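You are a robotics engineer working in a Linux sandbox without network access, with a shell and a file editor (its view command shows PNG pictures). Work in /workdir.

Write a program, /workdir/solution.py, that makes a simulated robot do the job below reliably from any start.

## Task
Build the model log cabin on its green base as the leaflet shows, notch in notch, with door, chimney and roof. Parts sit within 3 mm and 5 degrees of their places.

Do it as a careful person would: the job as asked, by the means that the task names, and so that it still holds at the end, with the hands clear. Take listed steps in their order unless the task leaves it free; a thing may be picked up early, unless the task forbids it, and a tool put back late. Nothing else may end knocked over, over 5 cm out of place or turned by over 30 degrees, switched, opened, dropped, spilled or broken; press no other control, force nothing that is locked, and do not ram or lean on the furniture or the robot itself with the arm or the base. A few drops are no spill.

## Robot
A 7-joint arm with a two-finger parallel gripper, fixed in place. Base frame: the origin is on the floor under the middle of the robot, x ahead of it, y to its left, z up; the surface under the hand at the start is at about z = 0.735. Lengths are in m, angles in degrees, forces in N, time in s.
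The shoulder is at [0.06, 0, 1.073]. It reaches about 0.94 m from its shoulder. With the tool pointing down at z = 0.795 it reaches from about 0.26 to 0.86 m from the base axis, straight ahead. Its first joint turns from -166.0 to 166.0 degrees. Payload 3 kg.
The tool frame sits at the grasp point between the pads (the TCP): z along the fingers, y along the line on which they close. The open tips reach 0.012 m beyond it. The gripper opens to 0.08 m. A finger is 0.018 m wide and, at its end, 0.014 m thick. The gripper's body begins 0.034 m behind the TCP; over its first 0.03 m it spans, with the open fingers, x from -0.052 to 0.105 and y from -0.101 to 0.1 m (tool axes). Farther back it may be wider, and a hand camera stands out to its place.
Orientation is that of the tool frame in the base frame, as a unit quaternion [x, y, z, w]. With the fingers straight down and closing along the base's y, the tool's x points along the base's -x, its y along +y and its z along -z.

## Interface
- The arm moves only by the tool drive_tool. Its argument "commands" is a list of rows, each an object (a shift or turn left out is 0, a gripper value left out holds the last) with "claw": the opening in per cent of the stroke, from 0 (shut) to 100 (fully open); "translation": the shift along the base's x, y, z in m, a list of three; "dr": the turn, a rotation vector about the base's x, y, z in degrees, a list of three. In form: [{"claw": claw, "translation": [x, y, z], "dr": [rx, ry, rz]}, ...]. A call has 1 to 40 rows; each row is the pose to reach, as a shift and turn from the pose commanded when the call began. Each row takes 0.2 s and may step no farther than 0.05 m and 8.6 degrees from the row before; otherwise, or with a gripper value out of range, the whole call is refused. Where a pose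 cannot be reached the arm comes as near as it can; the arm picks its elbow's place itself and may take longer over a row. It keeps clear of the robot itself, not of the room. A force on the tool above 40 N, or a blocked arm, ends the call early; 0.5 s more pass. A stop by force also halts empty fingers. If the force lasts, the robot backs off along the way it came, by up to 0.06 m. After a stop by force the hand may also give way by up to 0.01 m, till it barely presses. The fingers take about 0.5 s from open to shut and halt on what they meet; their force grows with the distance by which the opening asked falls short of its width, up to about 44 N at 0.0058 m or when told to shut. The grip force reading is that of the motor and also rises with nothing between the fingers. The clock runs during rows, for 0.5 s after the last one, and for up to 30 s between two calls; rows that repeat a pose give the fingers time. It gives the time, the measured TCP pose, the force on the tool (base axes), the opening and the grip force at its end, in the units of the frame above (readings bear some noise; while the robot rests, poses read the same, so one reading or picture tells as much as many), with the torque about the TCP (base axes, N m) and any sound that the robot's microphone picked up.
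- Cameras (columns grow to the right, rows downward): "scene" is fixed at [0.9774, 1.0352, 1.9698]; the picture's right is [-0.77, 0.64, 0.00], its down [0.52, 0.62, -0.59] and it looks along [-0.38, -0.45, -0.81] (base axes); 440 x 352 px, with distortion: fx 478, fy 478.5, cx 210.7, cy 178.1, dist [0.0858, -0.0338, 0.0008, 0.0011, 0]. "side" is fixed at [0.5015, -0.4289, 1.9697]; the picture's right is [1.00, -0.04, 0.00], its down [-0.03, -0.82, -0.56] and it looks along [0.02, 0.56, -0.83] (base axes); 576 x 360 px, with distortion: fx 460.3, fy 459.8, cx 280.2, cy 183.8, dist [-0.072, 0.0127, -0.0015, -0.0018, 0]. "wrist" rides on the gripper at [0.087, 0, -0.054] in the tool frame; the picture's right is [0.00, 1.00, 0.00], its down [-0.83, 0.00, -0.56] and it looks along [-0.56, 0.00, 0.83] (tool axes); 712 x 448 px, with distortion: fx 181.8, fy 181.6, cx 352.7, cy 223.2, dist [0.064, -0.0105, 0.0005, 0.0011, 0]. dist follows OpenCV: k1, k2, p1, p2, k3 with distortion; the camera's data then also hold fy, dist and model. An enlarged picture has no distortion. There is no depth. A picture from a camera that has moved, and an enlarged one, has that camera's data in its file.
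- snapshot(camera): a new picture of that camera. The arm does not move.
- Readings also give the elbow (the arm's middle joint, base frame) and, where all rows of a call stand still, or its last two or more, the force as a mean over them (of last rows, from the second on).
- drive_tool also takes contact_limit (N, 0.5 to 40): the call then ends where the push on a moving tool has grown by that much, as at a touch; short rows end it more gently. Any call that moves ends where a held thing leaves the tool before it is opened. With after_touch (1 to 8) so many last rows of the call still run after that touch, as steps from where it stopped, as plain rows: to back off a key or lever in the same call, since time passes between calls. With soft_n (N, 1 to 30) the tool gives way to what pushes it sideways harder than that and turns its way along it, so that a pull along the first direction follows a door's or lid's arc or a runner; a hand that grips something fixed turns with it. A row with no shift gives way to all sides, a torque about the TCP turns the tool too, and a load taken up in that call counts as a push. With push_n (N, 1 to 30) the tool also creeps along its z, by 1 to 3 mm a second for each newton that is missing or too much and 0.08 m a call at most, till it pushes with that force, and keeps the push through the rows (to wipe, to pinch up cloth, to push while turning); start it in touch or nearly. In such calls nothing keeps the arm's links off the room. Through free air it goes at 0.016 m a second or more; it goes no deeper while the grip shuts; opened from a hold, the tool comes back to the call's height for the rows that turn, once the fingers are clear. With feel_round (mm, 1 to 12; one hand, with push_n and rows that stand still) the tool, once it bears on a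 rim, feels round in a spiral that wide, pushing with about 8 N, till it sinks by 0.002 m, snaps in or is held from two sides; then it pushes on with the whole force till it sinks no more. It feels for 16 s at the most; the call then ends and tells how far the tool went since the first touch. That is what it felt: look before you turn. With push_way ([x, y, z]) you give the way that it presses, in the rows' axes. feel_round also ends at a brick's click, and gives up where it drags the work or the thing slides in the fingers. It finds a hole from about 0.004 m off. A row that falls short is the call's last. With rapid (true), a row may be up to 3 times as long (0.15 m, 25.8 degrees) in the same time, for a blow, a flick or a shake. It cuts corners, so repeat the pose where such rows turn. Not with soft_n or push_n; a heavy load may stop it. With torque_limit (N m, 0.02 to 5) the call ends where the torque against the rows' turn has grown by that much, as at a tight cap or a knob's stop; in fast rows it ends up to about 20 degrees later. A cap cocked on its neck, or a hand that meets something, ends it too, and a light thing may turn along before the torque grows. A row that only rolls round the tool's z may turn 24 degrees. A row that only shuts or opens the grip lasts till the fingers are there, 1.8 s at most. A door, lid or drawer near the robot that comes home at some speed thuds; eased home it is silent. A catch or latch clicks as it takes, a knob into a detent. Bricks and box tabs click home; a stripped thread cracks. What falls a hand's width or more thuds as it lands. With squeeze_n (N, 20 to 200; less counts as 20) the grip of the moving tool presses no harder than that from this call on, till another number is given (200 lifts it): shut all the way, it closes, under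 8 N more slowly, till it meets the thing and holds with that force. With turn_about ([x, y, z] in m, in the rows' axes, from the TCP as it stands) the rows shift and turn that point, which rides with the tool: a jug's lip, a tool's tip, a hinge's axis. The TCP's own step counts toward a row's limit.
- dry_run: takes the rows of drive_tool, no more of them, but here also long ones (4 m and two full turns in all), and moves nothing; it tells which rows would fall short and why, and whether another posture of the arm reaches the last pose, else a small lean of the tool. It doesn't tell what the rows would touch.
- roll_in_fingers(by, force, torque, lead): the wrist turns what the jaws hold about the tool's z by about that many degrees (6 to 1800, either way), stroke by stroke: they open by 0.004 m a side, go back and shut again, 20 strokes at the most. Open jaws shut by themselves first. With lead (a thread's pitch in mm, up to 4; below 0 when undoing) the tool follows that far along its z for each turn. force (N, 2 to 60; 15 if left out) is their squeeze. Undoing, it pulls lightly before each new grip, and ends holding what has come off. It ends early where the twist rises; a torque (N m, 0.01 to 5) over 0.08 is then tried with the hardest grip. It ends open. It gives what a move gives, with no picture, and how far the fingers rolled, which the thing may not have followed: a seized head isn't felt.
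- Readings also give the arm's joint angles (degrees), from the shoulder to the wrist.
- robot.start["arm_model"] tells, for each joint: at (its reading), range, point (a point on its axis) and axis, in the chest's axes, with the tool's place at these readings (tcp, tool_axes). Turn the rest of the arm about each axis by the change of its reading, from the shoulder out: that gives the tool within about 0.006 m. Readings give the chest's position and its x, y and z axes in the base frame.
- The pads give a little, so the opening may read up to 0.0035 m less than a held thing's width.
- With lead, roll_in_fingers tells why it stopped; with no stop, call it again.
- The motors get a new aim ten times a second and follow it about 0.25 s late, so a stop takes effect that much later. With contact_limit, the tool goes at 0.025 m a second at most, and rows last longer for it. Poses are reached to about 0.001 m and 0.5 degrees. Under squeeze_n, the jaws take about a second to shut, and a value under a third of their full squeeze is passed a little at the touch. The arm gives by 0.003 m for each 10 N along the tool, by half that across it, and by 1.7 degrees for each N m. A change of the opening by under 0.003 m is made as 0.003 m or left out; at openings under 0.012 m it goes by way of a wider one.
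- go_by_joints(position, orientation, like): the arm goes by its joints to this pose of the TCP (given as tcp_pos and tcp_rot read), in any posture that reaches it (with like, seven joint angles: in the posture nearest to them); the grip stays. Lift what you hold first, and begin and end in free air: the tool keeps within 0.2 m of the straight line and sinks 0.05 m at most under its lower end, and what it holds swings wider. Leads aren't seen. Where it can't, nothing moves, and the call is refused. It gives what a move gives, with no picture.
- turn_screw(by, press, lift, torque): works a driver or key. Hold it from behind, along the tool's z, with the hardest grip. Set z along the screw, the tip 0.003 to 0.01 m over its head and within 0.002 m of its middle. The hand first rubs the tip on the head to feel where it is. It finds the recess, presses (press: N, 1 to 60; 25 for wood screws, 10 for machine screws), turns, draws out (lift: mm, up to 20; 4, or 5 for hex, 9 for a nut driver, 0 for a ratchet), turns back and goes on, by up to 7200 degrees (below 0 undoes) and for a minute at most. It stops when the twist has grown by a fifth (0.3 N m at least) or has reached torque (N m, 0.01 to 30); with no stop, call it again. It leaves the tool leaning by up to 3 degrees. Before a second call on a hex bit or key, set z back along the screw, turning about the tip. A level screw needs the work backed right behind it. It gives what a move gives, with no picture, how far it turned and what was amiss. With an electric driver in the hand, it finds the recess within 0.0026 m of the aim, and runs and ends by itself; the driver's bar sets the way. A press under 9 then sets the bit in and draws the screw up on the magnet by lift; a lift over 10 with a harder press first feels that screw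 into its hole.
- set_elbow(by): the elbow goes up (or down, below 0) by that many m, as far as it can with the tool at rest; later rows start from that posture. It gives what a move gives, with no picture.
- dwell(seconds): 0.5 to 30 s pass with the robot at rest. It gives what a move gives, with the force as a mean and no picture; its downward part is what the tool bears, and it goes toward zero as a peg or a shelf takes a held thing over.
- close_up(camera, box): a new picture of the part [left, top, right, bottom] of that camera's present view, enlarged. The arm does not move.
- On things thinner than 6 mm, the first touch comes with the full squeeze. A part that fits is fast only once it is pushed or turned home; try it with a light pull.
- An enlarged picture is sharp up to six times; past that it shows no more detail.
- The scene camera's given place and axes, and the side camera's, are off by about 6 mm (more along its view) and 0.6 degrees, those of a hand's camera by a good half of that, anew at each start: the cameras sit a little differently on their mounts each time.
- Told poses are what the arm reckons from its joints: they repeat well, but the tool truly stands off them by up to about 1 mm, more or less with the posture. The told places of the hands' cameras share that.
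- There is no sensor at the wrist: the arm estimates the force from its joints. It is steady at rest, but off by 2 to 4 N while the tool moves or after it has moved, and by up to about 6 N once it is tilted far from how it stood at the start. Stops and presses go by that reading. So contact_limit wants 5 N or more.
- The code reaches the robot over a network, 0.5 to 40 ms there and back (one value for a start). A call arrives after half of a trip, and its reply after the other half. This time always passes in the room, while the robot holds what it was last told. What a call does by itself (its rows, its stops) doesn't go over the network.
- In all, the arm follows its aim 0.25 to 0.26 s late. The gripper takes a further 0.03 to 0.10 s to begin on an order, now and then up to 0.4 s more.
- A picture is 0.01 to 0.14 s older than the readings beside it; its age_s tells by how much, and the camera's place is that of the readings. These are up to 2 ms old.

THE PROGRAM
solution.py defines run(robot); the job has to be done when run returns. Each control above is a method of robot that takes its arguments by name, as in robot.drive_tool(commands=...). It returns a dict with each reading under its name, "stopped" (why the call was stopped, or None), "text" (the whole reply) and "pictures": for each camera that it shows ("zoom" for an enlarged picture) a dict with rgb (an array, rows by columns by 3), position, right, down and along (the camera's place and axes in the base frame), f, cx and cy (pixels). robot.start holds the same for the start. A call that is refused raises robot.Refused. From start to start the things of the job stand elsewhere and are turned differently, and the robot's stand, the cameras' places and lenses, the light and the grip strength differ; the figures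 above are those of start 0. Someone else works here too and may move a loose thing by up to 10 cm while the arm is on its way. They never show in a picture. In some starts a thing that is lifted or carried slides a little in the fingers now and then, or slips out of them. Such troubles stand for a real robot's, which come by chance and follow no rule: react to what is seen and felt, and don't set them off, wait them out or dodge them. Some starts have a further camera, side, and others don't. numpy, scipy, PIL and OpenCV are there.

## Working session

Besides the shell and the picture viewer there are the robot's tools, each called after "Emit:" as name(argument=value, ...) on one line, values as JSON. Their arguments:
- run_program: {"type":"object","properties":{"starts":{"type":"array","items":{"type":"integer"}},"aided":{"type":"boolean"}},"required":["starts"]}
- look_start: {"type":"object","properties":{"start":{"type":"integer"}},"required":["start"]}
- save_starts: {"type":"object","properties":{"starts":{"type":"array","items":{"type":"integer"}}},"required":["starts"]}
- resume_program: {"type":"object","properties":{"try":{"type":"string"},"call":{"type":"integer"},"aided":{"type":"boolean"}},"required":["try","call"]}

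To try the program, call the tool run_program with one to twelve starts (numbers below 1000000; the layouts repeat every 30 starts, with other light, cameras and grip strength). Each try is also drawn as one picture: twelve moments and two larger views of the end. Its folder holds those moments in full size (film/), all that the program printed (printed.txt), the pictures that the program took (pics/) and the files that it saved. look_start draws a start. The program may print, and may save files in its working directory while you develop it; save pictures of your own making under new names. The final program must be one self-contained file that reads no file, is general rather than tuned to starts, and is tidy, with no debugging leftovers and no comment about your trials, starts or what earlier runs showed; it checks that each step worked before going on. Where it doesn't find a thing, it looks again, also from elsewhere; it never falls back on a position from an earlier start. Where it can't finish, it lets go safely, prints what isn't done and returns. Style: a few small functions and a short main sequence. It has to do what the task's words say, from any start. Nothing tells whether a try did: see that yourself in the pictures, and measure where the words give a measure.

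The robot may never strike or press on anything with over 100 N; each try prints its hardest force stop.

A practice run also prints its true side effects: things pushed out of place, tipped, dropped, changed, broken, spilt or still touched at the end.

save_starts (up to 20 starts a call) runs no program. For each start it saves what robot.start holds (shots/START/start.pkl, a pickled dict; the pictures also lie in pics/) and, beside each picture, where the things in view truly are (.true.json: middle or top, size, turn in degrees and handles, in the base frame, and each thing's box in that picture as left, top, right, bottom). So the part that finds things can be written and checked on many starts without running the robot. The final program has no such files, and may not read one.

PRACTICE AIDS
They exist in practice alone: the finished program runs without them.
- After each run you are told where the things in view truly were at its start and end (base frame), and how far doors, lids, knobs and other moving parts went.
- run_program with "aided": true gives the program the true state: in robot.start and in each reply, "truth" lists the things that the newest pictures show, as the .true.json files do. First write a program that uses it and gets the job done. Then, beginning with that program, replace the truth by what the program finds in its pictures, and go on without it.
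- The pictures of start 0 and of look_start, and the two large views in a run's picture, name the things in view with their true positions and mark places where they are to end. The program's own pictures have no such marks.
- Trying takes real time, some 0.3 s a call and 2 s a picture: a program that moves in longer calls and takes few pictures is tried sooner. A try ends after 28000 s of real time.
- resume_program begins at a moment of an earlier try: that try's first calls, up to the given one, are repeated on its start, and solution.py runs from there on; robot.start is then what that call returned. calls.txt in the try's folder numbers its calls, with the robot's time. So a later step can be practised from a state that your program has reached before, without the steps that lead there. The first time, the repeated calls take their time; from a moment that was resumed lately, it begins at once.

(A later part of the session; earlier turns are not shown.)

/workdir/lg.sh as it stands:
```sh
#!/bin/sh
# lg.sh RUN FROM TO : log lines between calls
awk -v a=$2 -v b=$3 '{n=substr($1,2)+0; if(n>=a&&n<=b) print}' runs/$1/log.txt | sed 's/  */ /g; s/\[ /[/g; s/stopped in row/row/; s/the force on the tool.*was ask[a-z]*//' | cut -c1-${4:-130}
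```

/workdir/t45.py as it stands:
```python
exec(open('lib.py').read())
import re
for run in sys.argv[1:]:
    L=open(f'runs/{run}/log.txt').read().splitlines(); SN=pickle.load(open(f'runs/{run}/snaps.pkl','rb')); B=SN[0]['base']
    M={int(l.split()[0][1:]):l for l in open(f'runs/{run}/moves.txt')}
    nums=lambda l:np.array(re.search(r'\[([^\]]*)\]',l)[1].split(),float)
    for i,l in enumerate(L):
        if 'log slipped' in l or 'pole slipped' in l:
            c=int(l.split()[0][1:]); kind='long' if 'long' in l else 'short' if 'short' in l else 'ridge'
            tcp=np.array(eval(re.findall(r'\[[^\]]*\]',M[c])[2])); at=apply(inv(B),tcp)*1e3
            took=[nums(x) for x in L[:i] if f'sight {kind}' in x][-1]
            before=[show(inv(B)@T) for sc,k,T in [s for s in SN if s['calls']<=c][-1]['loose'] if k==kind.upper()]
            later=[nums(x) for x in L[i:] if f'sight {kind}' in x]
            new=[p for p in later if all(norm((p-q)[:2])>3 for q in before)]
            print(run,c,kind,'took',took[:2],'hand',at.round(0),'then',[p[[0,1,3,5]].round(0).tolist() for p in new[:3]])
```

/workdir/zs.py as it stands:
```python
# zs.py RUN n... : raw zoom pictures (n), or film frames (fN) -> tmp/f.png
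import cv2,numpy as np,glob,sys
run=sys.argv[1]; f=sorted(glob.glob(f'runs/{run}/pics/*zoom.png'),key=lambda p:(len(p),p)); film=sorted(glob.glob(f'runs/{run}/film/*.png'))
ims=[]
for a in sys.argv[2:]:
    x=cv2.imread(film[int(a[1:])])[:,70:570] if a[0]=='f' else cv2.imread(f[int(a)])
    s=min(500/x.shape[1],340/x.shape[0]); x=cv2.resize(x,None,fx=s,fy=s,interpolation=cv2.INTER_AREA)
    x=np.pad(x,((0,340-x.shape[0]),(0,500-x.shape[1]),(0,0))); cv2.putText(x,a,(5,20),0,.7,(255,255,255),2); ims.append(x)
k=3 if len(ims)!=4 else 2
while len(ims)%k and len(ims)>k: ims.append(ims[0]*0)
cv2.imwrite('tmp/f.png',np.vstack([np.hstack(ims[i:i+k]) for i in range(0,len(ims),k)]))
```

Emit:
run_program(starts=[43,44,46,48,50,61,62,63,64,65,66,68])

```text
start 43: the program ran to its end; ended at 4155 s after 1746 calls; force stops 0; side effects: cabin ridge on the floor; picture: runs/046_start43/film.png
truly, at the start (base frame, m): model cabin base middle [0.47, 0.489, 0.759], turned -45.0 degrees; long toy log middle [0.179, 0.54, 0.756], turned -45.0 degrees; long toy log middle [0.214, 0.575, 0.756], turned -45.0 degrees; short toy log middle [0.518, 0.2, 0.756], turned -45.0 degrees; short toy log middle [0.554, 0.236, 0.756], turned -45.0 degrees; long toy log middle [0.249, 0.61, 0.756], turned -45.0 degrees; long toy log middle [0.285, 0.646, 0.756], turned -45.0 degrees; short toy log middle [0.589, 0.271, 0.756], turned -45.0 degrees; short toy log middle [0.624, 0.306, 0.756], turned -45.0 degrees; long toy log middle [0.32, 0.681, 0.756], turned -45.0 degrees; long toy log middle [0.356, 0.716, 0.756], turned -45.0 degrees; toy gable middle [0.66, 0.342, 0.775], turned -45.0 degrees; toy roof panel middle [0.035, 0.708, 0.752], turned 95.0 degrees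; toy gable middle [0.695, 0.377, 0.775], turned -45.0 degrees; toy roof panel middle [0.654, 0.063, 0.752], turned 120.0 degrees; toy ridge pole middle [0.356, 0.377, 0.752], turned -45.0 degrees
truly, at the end (base frame, m): model cabin base middle [0.47, 0.489, 0.759], turned -45.0 degrees; long toy log middle [0.492, 0.531, 0.774], turned -45.0 degrees; long toy log middle [0.493, 0.531, 0.823], turned -45.0 degrees; short toy log middle [0.502, 0.456, 0.786], turned -135.0 degrees; short toy log middle [0.418, 0.541, 0.786], turned -135.0 degrees; long toy log middle [0.429, 0.467, 0.823], turned -45.0 degrees; long toy log middle [0.429, 0.467, 0.799], turned -45.0 degrees; short toy log middle [0.418, 0.541, 0.811], turned -135.0 degrees; short toy log middle [0.503, 0.456, 0.811], turned -135.0 degrees; long toy log middle [0.492, 0.531, 0.799], turned -45.0 degrees; long toy log middle [0.429, 0.468, 0.774], turned -45.0 degrees; toy gable middle [0.418, 0.542, 0.855], turned -135.0 degrees; toy roof panel middle [0.035, 0.708, 0.752], turned 95.0 degrees; toy gable middle [0.503, 0.456, 0.855], turned -134.0 degrees; toy roof panel middle [0.654, 0.063, 0.752], turned 120.0 degrees; toy ridge pole middle [-0.096, 0.437, 0.012], turned 162.0 degrees
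Trying again: the short log slipped out of the fingers
Trying again: the ridge pole is not where it was
Trying again: the ridge pole is not where it was
Trying again: the long log slipped out of the fingers
Trying again: the ridge pole is not where it was
Trying again: the ridge pole is not where it was
Trying again: the ridge pole is not where it was
Trying again: the door slipped out of the fingers
Trying again: the ridge pole is not where it was
Trying again: the ridge pole is not where it was
Trying again: the ridge pole is not where it was
Trying again: the ridge pole is not where it was
Trying again: the ridge pole is not where it was
Trying again: the gable is not where it was
Trying again: the ridge pole is not where it was
Trying again: the ridge pole is not where it was
Trying again: the gable is not where it was
Trying again: the gable is not where it was
Trying again: the gable is not where it was
Trying again: the gable is not where it was
Trying again: the gable is not where it was
Trying again: the ridge pole is not where it was
Trying again: no ridge pole is in sight
Trying again: the ridge pole is not where it was
Trying again: the ridge pole is not where it was
Trying again: the ridge pole is not where it was
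Trying again: the ridge pole is not where it was
Trying again: the ridge pole is not where it was
Trying again: no ridge pole can be gripped
Trying again: the ridge pole is not where it was
Trying again: no ridge pole is in sight
Trying again: the ridge pole is not where it was
Trying again: no ridge pole can be gripped
Trying again: no ridge pole is in sight
Trying again: no ridge pole is in sight
Not done: the ridge pole could not be seated, so the steps from there on are left

start 44: the program ran to its end; ended at 730 s after 453 calls; force stops 0; side effects: none; picture: runs/046_start44/film.png
truly, at the start (base frame, m): model cabin base middle [0.541, 0.348, 0.759], turned -45.0 degrees; long toy log middle [0.206, 0.547, 0.756], turned 55.0 degrees; long toy log middle [0.285, 0.433, 0.756], turned -45.0 degrees; short toy log middle [0.578, 0.033, 0.756], turned 133.0 degrees; short toy log middle [0.624, 0.094, 0.756], turned -45.0 degrees; long toy log middle [0.32, 0.469, 0.756], turned -45.0 degrees; long toy log middle [0.356, 0.504, 0.756], turned -45.0 degrees; short toy log middle [0.661, 0.146, 0.756], turned -46.0 degrees; short toy log middle [0.695, 0.165, 0.756], turned -45.0 degrees; long toy log middle [0.391, 0.54, 0.756], turned -45.0 degrees; long toy log middle [0.352, 0.779, 0.747], turned 135.0 degrees; toy gable middle [0.73, 0.2, 0.775], turned -45.0 degrees; toy roof panel middle [0.133, 0.67, 0.748], turned -173.0 degrees; toy gable middle [0.766, 0.235, 0.775], turned -45.0 degrees; toy roof panel middle [0.753, -0.045, 0.752], turned 97.0 degrees; toy ridge pole middle [0.409, 0.221, 0.752], turned -58.0 degrees
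truly, at the end (base frame, m): model cabin base middle [0.541, 0.348, 0.759], turned -45.0 degrees; long toy log middle [0.5, 0.325, 0.774], turned 135.0 degrees; long toy log middle [0.563, 0.389, 0.774], turned -45.0 degrees; short toy log middle [0.574, 0.315, 0.786], turned 45.0 degrees; short toy log middle [0.489, 0.4, 0.786], turned -135.0 degrees; long toy log middle [0.563, 0.389, 0.823], turned -45.0 degrees; long toy log middle [0.499, 0.325, 0.799], turned -45.0 degrees; short toy log middle [0.489, 0.4, 0.811], turned -135.0 degrees; short toy log middle [0.573, 0.315, 0.811], turned 45.0 degrees; long toy log middle [0.563, 0.389, 0.799], turned -45.0 degrees; long toy log middle [0.499, 0.325, 0.823], turned -45.0 degrees; toy gable middle [0.489, 0.4, 0.855], turned -135.0 degrees; toy roof panel middle [0.498, 0.323, 0.872], turned 135.0 degrees; toy gable middle [0.573, 0.315, 0.855], turned -135.0 degrees; toy roof panel middle [0.565, 0.39, 0.872], turned 135.0 degrees; toy ridge pole middle [0.532, 0.358, 0.883], turned -45.0 degrees
Trying again: the chimney is not where it was
Trying again: the chimney is not where it was

start 46: the program ran to its end; ended at 837 s after 529 calls; force stops 0; side effects: none; picture: runs/046_start46/film.png
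truly, at the start (base frame, m): model cabin base middle [0.678, -0.087, 0.759], turned -90.0 degrees; long toy log middle [0.452, 0.214, 0.747], turned 82.0 degrees; long toy log middle [0.558, 0.155, 0.756], turned -90.0 degrees; short toy log middle [0.505, -0.367, 0.756], turned -94.0 degrees; short toy log middle [0.558, -0.325, 0.756], turned -90.0 degrees; long toy log middle [0.608, 0.155, 0.756], turned -90.0 degrees; long toy log middle [0.658, 0.155, 0.756], turned -90.0 degrees; short toy log middle [0.608, -0.325, 0.756], turned -90.0 degrees; short toy log middle [0.658, -0.325, 0.756], turned -90.0 degrees; long toy log middle [0.708, 0.155, 0.756], turned -90.0 degrees; long toy log middle [0.758, 0.155, 0.756], turned -90.0 degrees; toy gable middle [0.708, -0.325, 0.775], turned -90.0 degrees; toy roof panel middle [0.573, 0.362, 0.754], turned 179.0 degrees; toy gable middle [0.758, -0.325, 0.775], turned -90.0 degrees; toy roof panel middle [0.606, -0.517, 0.756], turned -164.0 degrees; toy ridge pole middle [0.457, -0.038, 0.743], turned 83.0 degrees
truly, at the end (base frame, m): model cabin base middle [0.679, -0.087, 0.759], turned -90.0 degrees; long toy log middle [0.724, -0.073, 0.774], turned 90.0 degrees; long toy log middle [0.725, -0.072, 0.823], turned -90.0 degrees; short toy log middle [0.679, -0.133, 0.786], turned 180.0 degrees; short toy log middle [0.679, -0.013, 0.786], turned -180.0 degrees; long toy log middle [0.635, -0.072, 0.823], turned -89.0 degrees; long toy log middle [0.635, -0.073, 0.799], turned -90.0 degrees; short toy log middle [0.68, -0.133, 0.811], turned -180.0 degrees; short toy log middle [0.68, -0.012, 0.811], turned 180.0 degrees; long toy log middle [0.634, -0.073, 0.774], turned -90.0 degrees; long toy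 log middle [0.725, -0.073, 0.799], turned -90.0 degrees; toy gable middle [0.68, -0.013, 0.855], turned 180.0 degrees; toy roof panel middle [0.727, -0.073, 0.872], turned 90.0 degrees; toy gable middle [0.68, -0.132, 0.855], turned 180.0 degrees; toy roof panel middle [0.633, -0.073, 0.872], turned -90.0 degrees; toy ridge pole middle [0.68, -0.073, 0.883], turned 90.0 degrees
Trying again: the long log is not where it was
Trying again: the ridge pole does not go down
Trying again: the ridge pole does not go down
Trying again: the ridge pole does not go down

start 48: the program ran to its end; ended at 689 s after 438 calls; force stops 0; side effects: none; picture: runs/046_start48/film.png
truly, at the start (base frame, m): model cabin base middle [0.472, 0.415, 0.759], turned -45.0 degrees; long toy log middle [0.181, 0.468, 0.756], turned -45.0 degrees; long toy log middle [0.217, 0.503, 0.756], turned -45.0 degrees; short toy log middle [0.518, 0.126, 0.756], turned -45.0 degrees; short toy log middle [0.554, 0.161, 0.756], turned -45.0 degrees; long toy log middle [0.253, 0.538, 0.756], turned -45.0 degrees; long toy log middle [0.288, 0.573, 0.756], turned -45.0 degrees; short toy log middle [0.59, 0.196, 0.756], turned -45.0 degrees; short toy log middle [0.625, 0.231, 0.756], turned -45.0 degrees; long toy log middle [0.324, 0.608, 0.756], turned -45.0 degrees; long toy log middle [0.362, 0.747, 0.752], turned -163.0 degrees; toy gable middle [0.661, 0.266, 0.775], turned -45.0 degrees; toy roof panel middle [0.092, 0.632, 0.756], turned -157.0 degrees; toy gable middle [0.696, 0.301, 0.775], turned -45.0 degrees; toy roof panel middle [0.701, 0.048, 0.752], turned -52.0 degrees; toy ridge pole middle [0.357, 0.304, 0.752], turned -45.0 degrees
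truly, at the end (base frame, m): model cabin base middle [0.472, 0.415, 0.759], turned -46.0 degrees; long toy log middle [0.495, 0.456, 0.774], turned -46.0 degrees; long toy log middle [0.495, 0.456, 0.799], turned -46.0 degrees; short toy log middle [0.504, 0.382, 0.786], turned -136.0 degrees; short toy log middle [0.42, 0.468, 0.786], turned -136.0 degrees; long toy log middle [0.43, 0.394, 0.823], turned -46.0 degrees; long toy log middle [0.495, 0.456, 0.823], turned -46.0 degrees; short toy log middle [0.505, 0.382, 0.811], turned -136.0 degrees; short toy log middle [0.42, 0.467, 0.811], turned -136.0 degrees; long toy log middle [0.43, 0.393, 0.799], turned -46.0 degrees; long toy log middle [0.43, 0.393, 0.774], turned 135.0 degrees; toy gable middle [0.42, 0.467, 0.855], turned -136.0 degrees; toy roof panel middle [0.496, 0.457, 0.872], turned 134.0 degrees; toy gable middle [0.504, 0.381, 0.855], turned -136.0 degrees; toy roof panel middle [0.429, 0.391, 0.872], turned -46.0 degrees; toy ridge pole middle [0.462, 0.424, 0.883], turned -46.0 degrees

start 50: the program ran to its end; ended at 798 s after 481 calls; force stops 0; side effects: none; picture: runs/046_start50/film.png
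truly, at the start (base frame, m): model cabin base middle [0.541, 0.418, 0.759], turned -45.0 degrees; long toy log middle [0.176, 0.466, 0.747], turned 127.0 degrees; long toy log middle [0.285, 0.504, 0.756], turned -45.0 degrees; short toy log middle [0.589, 0.13, 0.756], turned -45.0 degrees; short toy log middle [0.624, 0.165, 0.756], turned -45.0 degrees; long toy log middle [0.32, 0.54, 0.756], turned -45.0 degrees; long toy log middle [0.356, 0.575, 0.756], turned -45.0 degrees; short toy log middle [0.66, 0.2, 0.756], turned -45.0 degrees; short toy log middle [0.695, 0.236, 0.756], turned -45.0 degrees; long toy log middle [0.391, 0.61, 0.756], turned -45.0 degrees; long toy log middle [0.426, 0.646, 0.756], turned -45.0 degrees; toy gable middle [0.73, 0.271, 0.775], turned -45.0 degrees; toy roof panel middle [0.104, 0.655, 0.752], turned 139.0 degrees; toy gable middle [0.766, 0.306, 0.775], turned -45.0 degrees; toy roof panel middle [0.761, 0.02, 0.752], turned -16.0 degrees; toy ridge pole middle [0.39, 0.332, 0.752], turned -49.0 degrees
truly, at the end (base frame, m): model cabin base middle [0.54, 0.418, 0.759], turned -45.0 degrees; long toy log middle [0.562, 0.459, 0.774], turned 135.0 degrees; long toy log middle [0.562, 0.459, 0.799], turned -46.0 degrees; short toy log middle [0.573, 0.385, 0.786], turned -135.0 degrees; short toy log middle [0.488, 0.47, 0.786], turned 45.0 degrees; long toy log middle [0.562, 0.459, 0.823], turned -46.0 degrees; long toy log middle [0.498, 0.395, 0.799], turned -45.0 degrees; short toy log middle [0.572, 0.384, 0.811], turned -135.0 degrees; short toy log middle [0.488, 0.47, 0.811], turned -135.0 degrees; long toy log middle [0.498, 0.396, 0.774], turned -45.0 degrees; long toy log middle [0.498, 0.395,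 0.823], turned -46.0 degrees; toy gable middle [0.488, 0.47, 0.855], turned -136.0 degrees; toy roof panel middle [0.564, 0.46, 0.872], turned 134.0 degrees; toy gable middle [0.572, 0.384, 0.855], turned -135.0 degrees; toy roof panel middle [0.497, 0.393, 0.872], turned 134.0 degrees; toy ridge pole middle [0.53, 0.427, 0.883], turned -46.0 degrees
Trying again: the short log is not where it was

start 61: the program ran to its end; ended at 731 s after 457 calls; force stops 1, the hardest at 40 N; side effects: none; picture: runs/046_start61/film.png
truly, at the start (base frame, m): model cabin base middle [0.541, 0.348, 0.759], turned -45.0 degrees; long toy log middle [0.323, 0.246, 0.747], turned 138.0 degrees; long toy log middle [0.285, 0.433, 0.756], turned -45.0 degrees; short toy log middle [0.589, 0.059, 0.756], turned -45.0 degrees; short toy log middle [0.624, 0.094, 0.756], turned -45.0 degrees; long toy log middle [0.32, 0.469, 0.756], turned -45.0 degrees; long toy log middle [0.356, 0.504, 0.756], turned -45.0 degrees; short toy log middle [0.66, 0.129, 0.756], turned -45.0 degrees; short toy log middle [0.695, 0.165, 0.756], turned -45.0 degrees; long toy log middle [0.391, 0.54, 0.756], turned -45.0 degrees; long toy log middle [0.426, 0.575, 0.756], turned -45.0 degrees; toy gable middle [0.73, 0.2, 0.775], turned -45.0 degrees; toy roof panel middle [0.087, 0.647, 0.747], turned -147.0 degrees; toy gable middle [0.766, 0.235, 0.775], turned -45.0 degrees; toy roof panel middle [0.795, -0.04, 0.752], turned -172.0 degrees; toy ridge pole middle [0.426, 0.235, 0.752], turned -45.0 degrees
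truly, at the end (base frame, m): model cabin base middle [0.541, 0.348, 0.759], turned -45.0 degrees; long toy log middle [0.563, 0.39, 0.799], turned 134.0 degrees; long toy log middle [0.499, 0.325, 0.774], turned -45.0 degrees; short toy log middle [0.573, 0.315, 0.786], turned -135.0 degrees; short toy log middle [0.489, 0.4, 0.786], turned -135.0 degrees; long toy log middle [0.5, 0.326, 0.823], turned -45.0 degrees; long toy log middle [0.563, 0.39, 0.823], turned -45.0 degrees; short toy log middle [0.574, 0.315, 0.811], turned -135.0 degrees; short toy log middle [0.489, 0.4, 0.811], turned -135.0 degrees; long toy log middle [0.563, 0.389, 0.774], turned -45.0 degrees; long toy log middle [0.499, 0.325, 0.799], turned -45.0 degrees; toy gable middle [0.489, 0.4, 0.855], turned -135.0 degrees; toy roof panel middle [0.565, 0.391, 0.872], turned 135.0 degrees; toy gable middle [0.575, 0.315, 0.855], turned -135.0 degrees; toy roof panel middle [0.499, 0.324, 0.872], turned -45.0 degrees; toy ridge pole middle [0.532, 0.358, 0.883], turned -45.0 degrees

start 62: the program ran to its end; ended at 1325 s after 652 calls; force stops 0; side effects: none; picture: runs/046_start62/film.png
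truly, at the start (base frame, m): model cabin base middle [0.429, 0.462, 0.759], turned -46.0 degrees; long toy log middle [0.139, 0.519, 0.756], turned -46.0 degrees; long toy log middle [0.175, 0.553, 0.756], turned -46.0 degrees; short toy log middle [0.472, 0.173, 0.756], turned -46.0 degrees; short toy log middle [0.508, 0.207, 0.756], turned -46.0 degrees; long toy log middle [0.211, 0.588, 0.756], turned -46.0 degrees; long toy log middle [0.247, 0.623, 0.756], turned -46.0 degrees; short toy log middle [0.566, 0.211, 0.756], turned 135.0 degrees; short toy log middle [0.58, 0.277, 0.756], turned -46.0 degrees; long toy log middle [0.269, 0.682, 0.756], turned -42.0 degrees; long toy log middle [0.24, 0.798, 0.756], turned 138.0 degrees; toy gable middle [0.616, 0.311, 0.775], turned -46.0 degrees; toy roof panel middle [-0.005, 0.678, 0.752], turned 15.0 degrees; toy gable middle [0.652, 0.346, 0.775], turned -46.0 degrees; toy roof panel middle [0.601, 0.046, 0.752], turned -58.0 degrees; toy ridge pole middle [0.322, 0.334, 0.752], turned 133.0 degrees
truly, at the end (base frame, m): model cabin base middle [0.417, 0.475, 0.759], turned -46.0 degrees; long toy log middle [0.44, 0.516, 0.774], turned -47.0 degrees; long toy log middle [0.44, 0.514, 0.799], turned -48.0 degrees; short toy log middle [0.448, 0.44, 0.787], turned -137.0 degrees; short toy log middle [0.366, 0.527, 0.787], turned -137.0 degrees; long toy log middle [0.381, 0.459, 0.827], turned -58.0 degrees; long toy log middle [0.373, 0.453, 0.799], turned -48.0 degrees; short toy log middle [0.447, 0.439, 0.811], turned 41.0 degrees; short toy log middle [0.367, 0.529, 0.811], turned -138.0 degrees; long toy log middle [0.44, 0.513, 0.823], turned -49.0 degrees; long toy log middle [0.375,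 0.453, 0.774], turned 134.0 degrees; toy gable middle [0.476, 0.196, 0.775], turned -138.0 degrees; toy roof panel middle [-0.005, 0.678, 0.752], turned 15.0 degrees; toy gable middle [0.692, 0.384, 0.745], turned -46.0 degrees; toy roof panel middle [0.601, 0.046, 0.752], turned -58.0 degrees; toy ridge pole middle [0.116, 0.662, 0.752], turned 44.0 degrees
Trying again: the long log is not where it was
Trying again: the gable is not where it was
Trying again: the gable is not where it was
Trying again: the gable is not where it was
Trying again: the gable is not where it was
Trying again: the gable is not where it was
Trying again: the gable is not where it was
Trying again: the gable does not show in the fingers
Trying again: the gable does not show in the fingers
Trying again: the gable does not show in the fingers
Trying again: the gable does not show in the fingers
Trying again: the cabin does not show where it stood
Trying again: the cabin does not show where it stood
Not done: the gable could not be seated, so the steps from there on are left

start 63: the program ran to its end; ended at 686 s after 423 calls; force stops 0; side effects: none; picture: runs/046_start63/film.png
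truly, at the start (base frame, m): model cabin base middle [0.528, 0.063, 0.759], turned -90.0 degrees; long toy log middle [0.358, 0.305, 0.756], turned -90.0 degrees; long toy log middle [0.408, 0.305, 0.756], turned -90.0 degrees; short toy log middle [0.358, -0.175, 0.756], turned -90.0 degrees; short toy log middle [0.408, -0.175, 0.756], turned -90.0 degrees; long toy log middle [0.458, 0.305, 0.756], turned -90.0 degrees; long toy log middle [0.508, 0.305, 0.756], turned -90.0 degrees; short toy log middle [0.458, -0.175, 0.756], turned -90.0 degrees; short toy log middle [0.508, -0.175, 0.756], turned -90.0 degrees; long toy log middle [0.558, 0.305, 0.756], turned -90.0 degrees; long toy log middle [0.608, 0.305, 0.756], turned -90.0 degrees; toy gable middle [0.558, -0.175, 0.775], turned -90.0 degrees; toy roof panel middle [0.374, 0.512, 0.752], turned 83.0 degrees; toy gable middle [0.608, -0.175, 0.775], turned -90.0 degrees; toy roof panel middle [0.426, -0.379, 0.753], turned 25.0 degrees; toy ridge pole middle [0.345, 0.097, 0.752], turned -139.0 degrees
truly, at the end (base frame, m): model cabin base middle [0.528, 0.064, 0.759], turned -90.0 degrees; long toy log middle [0.483, 0.077, 0.774], turned -90.0 degrees; long toy log middle [0.484, 0.077, 0.799], turned -90.0 degrees; short toy log middle [0.529, 0.017, 0.786], turned -180.0 degrees; short toy log middle [0.528, 0.137, 0.786], turned -179.0 degrees; long toy log middle [0.483, 0.077, 0.823], turned -90.0 degrees; long toy log middle [0.574, 0.077, 0.823], turned -90.0 degrees; short toy log middle [0.529, 0.017, 0.811], turned -180.0 degrees; short toy log middle [0.529, 0.138, 0.811], turned -180.0 degrees; long toy log middle [0.574, 0.077, 0.799], turned -90.0 degrees; long toy log middle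 [0.573, 0.077, 0.774], turned -89.0 degrees; toy gable middle [0.528, 0.137, 0.855], turned -180.0 degrees; toy roof panel middle [0.576, 0.077, 0.872], turned 90.0 degrees; toy gable middle [0.529, 0.017, 0.855], turned 180.0 degrees; toy roof panel middle [0.481, 0.077, 0.872], turned 90.0 degrees; toy ridge pole middle [0.528, 0.077, 0.883], turned -90.0 degrees
Trying again: the roof panel is not where it was

start 64: the program ran to its end; ended at 723 s after 422 calls; force stops 1, the hardest at 40 N; side effects: none; picture: runs/046_start64/film.png
truly, at the start (base frame, m): model cabin base middle [0.541, 0.418, 0.759], turned -45.0 degrees; long toy log middle [0.25, 0.469, 0.756], turned -45.0 degrees; long toy log middle [0.285, 0.504, 0.756], turned -45.0 degrees; short toy log middle [0.589, 0.129, 0.756], turned -45.0 degrees; short toy log middle [0.624, 0.165, 0.756], turned -45.0 degrees; long toy log middle [0.32, 0.54, 0.756], turned -45.0 degrees; long toy log middle [0.356, 0.575, 0.756], turned -45.0 degrees; short toy log middle [0.66, 0.2, 0.756], turned -45.0 degrees; short toy log middle [0.695, 0.235, 0.756], turned -45.0 degrees; long toy log middle [0.391, 0.61, 0.756], turned -45.0 degrees; long toy log middle [0.411, 0.749, 0.751], turned 165.0 degrees; toy gable middle [0.73, 0.271, 0.775], turned -45.0 degrees; toy roof panel middle [0.118, 0.674, 0.752], turned 110.0 degrees; toy gable middle [0.766, 0.306, 0.775], turned -45.0 degrees; toy roof panel middle [0.806, 0.077, 0.752], turned -50.0 degrees; toy ridge pole middle [0.366, 0.26, 0.743], turned -40.0 degrees
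truly, at the end (base frame, m): model cabin base middle [0.541, 0.418, 0.759], turned -45.0 degrees; long toy log middle [0.563, 0.46, 0.774], turned -45.0 degrees; long toy log middle [0.5, 0.396, 0.799], turned -45.0 degrees; short toy log middle [0.574, 0.386, 0.786], turned -135.0 degrees; short toy log middle [0.488, 0.47, 0.786], turned -135.0 degrees; long toy log middle [0.5, 0.396, 0.823], turned -45.0 degrees; long toy log middle [0.563, 0.459, 0.823], turned -46.0 degrees; short toy log middle [0.574, 0.385, 0.811], turned -135.0 degrees; short toy log middle [0.489, 0.471, 0.811], turned -135.0 degrees; long toy log middle [0.499, 0.396, 0.774], turned -45.0 degrees; long toy log middle [0.564, 0.46, 0.799], turned -45.0 degrees; toy gable middle [0.489, 0.471, 0.855], turned -135.0 degrees; toy roof panel middle [0.565, 0.461, 0.872], turned 135.0 degrees; toy gable middle [0.573, 0.385, 0.855], turned -135.0 degrees; toy roof panel middle [0.498, 0.394, 0.872], turned -45.0 degrees; toy ridge pole middle [0.531, 0.428, 0.883], turned -45.0 degrees
Trying again: the short log is not where it was
Trying again: the roof panel slipped out of the fingers

start 65: the program ran to its end; ended at 1088 s after 582 calls; force stops 0; side effects: none; picture: runs/046_start65/film.png
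truly, at the start (base frame, m): model cabin base middle [0.399, 0.489, 0.759], turned -45.0 degrees; long toy log middle [0.108, 0.54, 0.756], turned -45.0 degrees; long toy log middle [0.144, 0.575, 0.756], turned -45.0 degrees; short toy log middle [0.448, 0.2, 0.756], turned -45.0 degrees; short toy log middle [0.483, 0.235, 0.756], turned -45.0 degrees; long toy log middle [0.179, 0.61, 0.756], turned -45.0 degrees; long toy log middle [0.214, 0.646, 0.756], turned -45.0 degrees; short toy log middle [0.518, 0.271, 0.756], turned -45.0 degrees; short toy log middle [0.554, 0.306, 0.756], turned -45.0 degrees; long toy log middle [0.25, 0.681, 0.756], turned -45.0 degrees; long toy log middle [0.294, 0.828, 0.751], turned -173.0 degrees; toy gable middle [0.589, 0.342, 0.775], turned -45.0 degrees; toy roof panel middle [0.017, 0.751, 0.753], turned -125.0 degrees; toy gable middle [0.624, 0.377, 0.775], turned -45.0 degrees; toy roof panel middle [0.667, 0.142, 0.752], turned 98.0 degrees; toy ridge pole middle [0.211, 0.364, 0.743], turned -37.0 degrees
truly, at the end (base frame, m): model cabin base middle [0.399, 0.489, 0.759], turned -45.0 degrees; long toy log middle [0.422, 0.53, 0.774], turned -45.0 degrees; long toy log middle [0.358, 0.467, 0.774], turned -45.0 degrees; short toy log middle [0.432, 0.457, 0.786], turned -135.0 degrees; short toy log middle [0.348, 0.542, 0.786], turned -135.0 degrees; long toy log middle [0.359, 0.467, 0.799], turned -45.0 degrees; long toy log middle [0.359, 0.467, 0.823], turned -45.0 degrees; short toy log middle [0.433, 0.456, 0.811], turned -135.0 degrees; short toy log middle [0.348, 0.542, 0.811], turned -135.0 degrees; long toy log middle [0.422, 0.531, 0.799], turned -45.0 degrees; long toy log middle [0.422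, 0.532, 0.823], turned -45.0 degrees; toy gable middle [0.433, 0.457, 0.855], turned 45.0 degrees; toy roof panel middle [0.424, 0.533, 0.872], turned -46.0 degrees; toy gable middle [0.349, 0.542, 0.855], turned 45.0 degrees; toy roof panel middle [0.357, 0.466, 0.872], turned 134.0 degrees; toy ridge pole middle [0.39, 0.5, 0.883], turned -45.0 degrees
Trying again: the long log slipped out of the fingers
Trying again: a gable has moved
Trying again: the chimney does not go down
Trying again: the gable slipped out of the fingers
Trying again: the roof panel slipped out of the fingers

start 66: the program ran to its end; ended at 5179 s after 1510 calls; force stops 0; side effects: cabin gable0 on the floor; picture: runs/046_start66/film.png
truly, at the start (base frame, m): model cabin base middle [0.47, 0.418, 0.759], turned -45.0 degrees; long toy log middle [0.169, 0.4, 0.747], turned 134.0 degrees; long toy log middle [0.214, 0.504, 0.756], turned -45.0 degrees; short toy log middle [0.518, 0.129, 0.756], turned -45.0 degrees; short toy log middle [0.554, 0.165, 0.756], turned -45.0 degrees; long toy log middle [0.25, 0.54, 0.756], turned -45.0 degrees; long toy log middle [0.285, 0.575, 0.756], turned -45.0 degrees; short toy log middle [0.589, 0.2, 0.756], turned -45.0 degrees; short toy log middle [0.624, 0.235, 0.756], turned -45.0 degrees; long toy log middle [0.32, 0.61, 0.756], turned -45.0 degrees; long toy log middle [0.363, 0.728, 0.752], turned 83.0 degrees; toy gable middle [0.66, 0.271, 0.775], turned -45.0 degrees; toy roof panel middle [0.094, 0.719, 0.752], turned -175.0 degrees; toy gable middle [0.695, 0.306, 0.775], turned -45.0 degrees; toy roof panel middle [0.711, 0.04, 0.752], turned -91.0 degrees; toy ridge pole middle [0.291, 0.351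, 0.752], turned -39.0 degrees
truly, at the end (base frame, m): model cabin base middle [0.47, 0.418, 0.759], turned -45.0 degrees; long toy log middle [0.492, 0.46, 0.774], turned 135.0 degrees; long toy log middle [0.429, 0.396, 0.799], turned -45.0 degrees; short toy log middle [0.503, 0.386, 0.786], turned -135.0 degrees; short toy log middle [0.418, 0.471, 0.786], turned -135.0 degrees; long toy log middle [0.428, 0.396, 0.823], turned -45.0 degrees; long toy log middle [0.493, 0.459, 0.823], turned -45.0 degrees; short toy log middle [0.503, 0.386, 0.811], turned -135.0 degrees; short toy log middle [0.418, 0.471, 0.811], turned -135.0 degrees; long toy log middle [0.492, 0.459, 0.799], turned 135.0 degrees; long toy log middle [0.428, 0.395, 0.774], turned 135.0 degrees; toy gable middle [0.268, 0.05, 0.01], turned -81.0 degrees; toy roof panel middle [0.094, 0.719, 0.752], turned -175.0 degrees; toy gable middle [0.503, 0.386, 0.855], turned -135.0 degrees; toy roof panel middle [0.711, 0.04, 0.752], turned -91.0 degrees; toy ridge pole middle [0.153, 0.614, 0.752], turned -135.0 degrees
Trying again: the long log slipped out of the fingers
Trying again: the long log slipped out of the fingers
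Trying again: the gable slipped out of the fingers
Trying again: the gable is not where it was
Trying again: the gable does not show in the fingers
Trying again: no gable is in sight
Trying again: no gable is in sight
Trying again: no gable is in sight
Trying again: the gable is not where it was
Trying again: no gable is in sight
Trying again: no gable is in sight
Trying again: no gable is in sight
Trying again: the gable is not where it was
Trying again: no gable is in sight
Trying again: no gable is in sight
Trying again: no gable is in sight
Trying again: the gable is not where it was
Trying again: no gable is in sight
Trying again: no gable is in sight
Not done: the gable could not be seated, so the steps from there on are left

start 68: the program ran to its end; ended at 1025 s after 569 calls; force stops 0; side effects: none; picture: runs/046_start68/film.png
truly, at the start (base frame, m): model cabin base middle [0.404, 0.41, 0.759], turned -45.0 degrees; long toy log middle [0.113, 0.46, 0.756], turned -45.0 degrees; long toy log middle [0.148, 0.496, 0.756], turned -45.0 degrees; short toy log middle [0.452, 0.121, 0.756], turned -45.0 degrees; short toy log middle [0.488, 0.156, 0.756], turned -45.0 degrees; long toy log middle [0.184, 0.531, 0.756], turned -45.0 degrees; long toy log middle [0.143, 0.669, 0.756], turned 148.0 degrees; short toy log middle [0.523, 0.192, 0.756], turned -45.0 degrees; short toy log middle [0.558, 0.227, 0.756], turned -45.0 degrees; long toy log middle [0.28, 0.785, 0.747], turned 119.0 degrees; long toy log middle [0.29, 0.637, 0.756], turned -45.0 degrees; toy gable middle [0.594, 0.263, 0.775], turned -45.0 degrees; toy roof panel middle [0.01, 0.619, 0.756], turned -136.0 degrees; toy gable middle [0.629, 0.298,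 0.775], turned -45.0 degrees; toy roof panel middle [0.62, 0.055, 0.756], turned 11.0 degrees; toy ridge pole middle [0.234, 0.307, 0.752], turned 111.0 degrees
truly, at the end (base frame, m): model cabin base middle [0.404, 0.41, 0.759], turned -45.0 degrees; long toy log middle [0.427, 0.452, 0.774], turned -45.0 degrees; long toy log middle [0.363, 0.389, 0.799], turned -45.0 degrees; short toy log middle [0.353, 0.463, 0.811], turned 45.0 degrees; short toy log middle [0.437, 0.378, 0.811], turned -135.0 degrees; long toy log middle [0.427, 0.453, 0.823], turned -45.0 degrees; long toy log middle [0.363, 0.389, 0.823], turned 135.0 degrees; short toy log middle [0.437, 0.378, 0.786], turned -135.0 degrees; short toy log middle [0.352, 0.463, 0.786], turned -135.0 degrees; long toy log middle [0.362, 0.388, 0.774], turned 135.0 degrees; long toy log middle [0.427, 0.452, 0.799], turned -45.0 degrees; toy gable middle [0.352, 0.464, 0.855], turned 45.0 degrees; toy roof panel middle [0.429, 0.453, 0.872], turned 135.0 degrees; toy gable middle [0.437, 0.378, 0.855], turned -135.0 degrees; toy roof panel middle [0.362, 0.387, 0.872], turned 135.0 degrees; toy ridge pole middle [0.395, 0.421, 0.883], turned 135.0 degrees
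Trying again: the short log slipped out of the fingers
Trying again: the short log slipped out of the fingers
Trying again: the short log slipped out of the fingers
Trying again: the short log is not where it was
Trying again: the gable is not where it was
```

```bash
cd /workdir && ./lg.sh 046_start43 0 200 140 | grep -v " down \| shows \| base \|fixture" | grep -n "ridge\|Trying\|!\|take" | head -24; python t45.py 046_start43 046_start65 046_start66 046_start68
```

```text
1:c32 ! drive_tool row 17:  [-1.2, -0.5, 2.9] 0.0 []
15:c33 ridge pole 0.64 [12.3 -159.8 -7.8 -1.6 2.9 0.2]
21:c38 take long log 0.28 [-227.8 -170.1 -2.1 -179.5 -0. -0.1] [-0. 0. 4. 180. 0. 0.] 
28:c62 take long log 1.59 [-191.2 78.2 1.8 -170.3 0. -0. ] [36.6 -1.4 7.9 -170. -0. 0. ] 
33:c83 take short log 0.3 [252.3 -170.2 -2.2 -179.4 0.1 -0.1] [-0. 0. 4. 180. 0. 0.] 
35:c90 ! drive_tool row 13: the held thing left the tool; the commanded pose is [0.0, -2.3, -3.1] 0.0201 []
36:c90 Trying again: the short log slipped out of the fingers
39:c103 take short log 1.05 [129.1 -191.6 -2.4 -173.9 0.4 -34.7] [-0. -1.7 3.6 155. 0. 180. ] 
44:c123 take short log 0.36 [252.2 -120.3 -2.3 178.9 0.1 -0. ] [-0. 0. 4. 180. 0. 0.] 
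49:c144 take long log 0.32 [-227.7 29.7 -2.3 -178.7 0. -0. ] [-0. 0. 4. 180. 0. 0.] 
53:c162 sight ridge pole 0.0 [13.3 -160.6 -4.3 -15.5 -0.3 0.7] pic44
54:c162 Trying again: the ridge pole is not where it was
55:c191 sight ridge pole 0.38 [22. -39.9 36.2 1.2 -0.2 179.8] pic54
56:c191 Trying again: the ridge pole is not where it was
046_start43 90 short took [ 252.2 -170.2] hand [172. -73.  53.] then [[130.0, -191.0, -31.0, 145.0], [129.0, -191.0, -31.0, 145.0]]
046_start43 333 long took [-227.7  -69.9] hand [-227.  -70.   37.] then []
046_start65 176 long took [-227.8  -19.6] hand [-227.  -20.   38.] then []
046_start66 162 long took [-228.    30.7] hand [-227.   31.   38.] then [[-227.0, 79.0, -47.0, -0.0], [-227.0, 79.0, -50.0, -0.0], [-1.0, 46.0, -16.0, -179.0]]
046_start66 202 long took [-0.6 46.1] hand [-1. 45. 83.] then [[0.0, 50.0, -19.0, -180.0]]
046_start68 85 short took [ 252.2 -170.8] hand [ 253. -171.   38.] then [[216.0, -101.0, -8.0, 13.0], [216.0, -101.0, -6.0, 13.0], [253.0, -151.0, 94.0, -0.0]]
046_start68 129 short took [251.8 -20.5] hand [184. -21.  37.] then [[216.0, -101.0, -8.0, 13.0], [216.0, -101.0, -6.0, 13.0], [232.0, -60.0, 64.0, 122.0]]
046_start68 214 short took [ 252.3 -119.9] hand [284. -75.  95.] then [[216.0, -101.0, -8.0, 13.0], [216.0, -101.0, -6.0, 13.0], [232.0, -60.0, 64.0, 122.0]]
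```

```bash
cd /workdir && ./lg.sh 046_start43 80 125 140 | grep -v " down \|fixture"; awk '{n=substr($1,2)+0; if(n>=86&&n<=110) print}' runs/046_start43/moves.txt | cut -c1-170 | head -12
```

```text
c82 sight short log 0.75 [252.2 -170.2 -6.2 0.6 0.1 -0.1] pic25
c83 shows short log 0.71 [252.6 -119.6 -5.8 3. 0.6 0.2] pic26
c83 take short log 0.3 [252.3 -170.2 -2.2 -179.4 0.1 -0.1] [-0. 0. 4. 180. 0. 0.] 
c88 load short log 0.6 [252.2 -170.3 34. 0.8 0. -0.4] [0.3 0.4 -0.5 0.3 0.2 0.2] pic27
c90 ! drive_tool row 13: the held thing left the tool; the commanded pose is [0.0, -2.3, -3.1] 0.0201 []
c90 Trying again: the short log slipped out of the fingers
c100 sight short log 0.79 [129.5 -191.1 -6.3 -31.1 -0.4 145.2] pic29
c103 sight short log 0.79 [129.4 -191.2 -6.4 -31.1 -0.4 145.3] pic30
c103 take short log 1.05 [129.1 -191.6 -2.4 -173.9 0.4 -34.7] [-0. -1.7 3.6 155. 0. 180. ] 
c108 load short log 0.7 [129.8 -191.2 33.9 -30.9 -0.3 145.2] [0.2 0.3 0.2 -0.3 0.2 0.1] pic31
c112 load short log 0.73 [60.6 0.5 49.8 0. 0.5 90.1] [-0.3 -0.6 -0. 0. 0.1 0. ] pic32
c112 base 0.64 [0.4 0.2 0.1 0. 0. -0.1] [0.4 0.3 0. -0. -0. -0. ] pic32
c112 shows long log 0.71 [0.3 -44.8 12.4 0. 0. -0.1] pic32
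c118 base 0.62 [0.3 0.1 0.1 0. -0. -0.1] [-0.1 -0.1 -0. -0. -0. -0. ] pic33
c118 shows long log 0.5 [0.4 45.1 12.4 0. -0. -0.1] pic33
c118 shows long log 0.76 [0.2 -44.9 12.4 0. -0. -0.1] pic33
c118 seated short log 0.76 [60.2 -0.2 24.5 -0.5 -0.1 90.1] [-0.2 0.1 -0.2 -0.5 -0.1 0.2] pic33
c122 sight short log 0.77 [252.2 -120.3 -6.3 -1.1 0.1 -0. ] pic34
c123 shows short log 0.73 [252.1 -69.7 -6.1 8.3 0. -0.4] pic35
c123 take short log 0.36 [252.2 -120.3 -2.3 178.9 0.1 -0. ] [-0. 0. 4. 180. 0. 0.] 
c86 drive 177.2 [22.7, 28.6, 0.7, 135.2, 0.2, 15.8, -111.6] [] [0.5186, 0.1997, 0.7594] [0.5, -0.9, 1.3] 0.0224
c87 drive 178.6 [22.2, 22.1, 1.2, 136.9, -0.1, 20.5, -111.3] [] [0.5183, 0.2, 0.7998] [0.9, -0.5, 0.5] 0.0224
c89 drive 179.9 [22.0, 19.7, 1.4, 137.3, -0.2, 22.6, -111.2] [] [0.5184, 0.2, 0.8155] [0.2, -0.3, -1.5] 0.0224
c90 drive 182.9 [41.6, 28.0, -6.7, 122.2, 6.5, 30.0, -60.0] [] [0.5305, 0.3249, 0.8153] [0.0, -2.3, -3.1] 0.0201
c91 drive 183.8 [41.5, 28.0, -6.6, 122.3, 6.5, 29.9, -60.2] [] [0.5304, 0.3247, 0.8154] [-0.1, -2.2, -3.2] 0.0201
c92 drive 184.7 [41.5, 28.0, -6.6, 122.3, 6.5, 29.9, -60.2] [] [0.5304, 0.3247, 0.8154] [-0.1, -2.2, -3.1] 0.0281
c93 drive 186.1 [41.8, 20.5, -7.2, 122.9, 4.5, 36.7, -58.8] [] [0.5302, 0.3246, 0.8756] [0.0, -0.7, 1.3] 0.0281
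c94 drive 187.2 [41.8, 14.0, -7.3, 121.9, 2.8, 44.1, -57.6] [] [0.5303, 0.3242, 0.9352] [-1.1, -0.1, 0.2] 0.0281
c95 go_by 189.3 [38.7, 6.8, -4.3, 117.5, 0.6, 55.5, -0.6] [35.0, 7.0, -0.0, 117.0, -0.0, 56.0, -0.0] [0.5308, 0.3245, 1.0222] [1.3, -0.7, 0.5] 0.0281
c97 drive 197.9 [38.7, 6.8, -4.3, 117.5, 0.6, 55.5, -0.7] [] [0.5307, 0.3246, 1.0218] [1.4, -0.6, 0.5] 0.0281
c98 go_by 200.3 [37.0, -2.2, -1.0, 142.9, 4.5, 43.0, -67.5] [36.0, -2.0, -0.0, 143.0, 5.0, 43.0, -68.0] [0.4223, 0.2709, 0.9349] [-0.4, 0.4, -1.0] 0.0281
c99 drive 201.8 [36.1, 14.5, 0.4, 143.7, 7.0, 25.6, -69.9] [] [0.4222, 0.2707, 0.8202] [0.4, 0.1, 0.2] 0.0281
```

```bash
cd /workdir && python zs.py 046_start43 27 28 29 31 32 33
```

```text
(no output)
```

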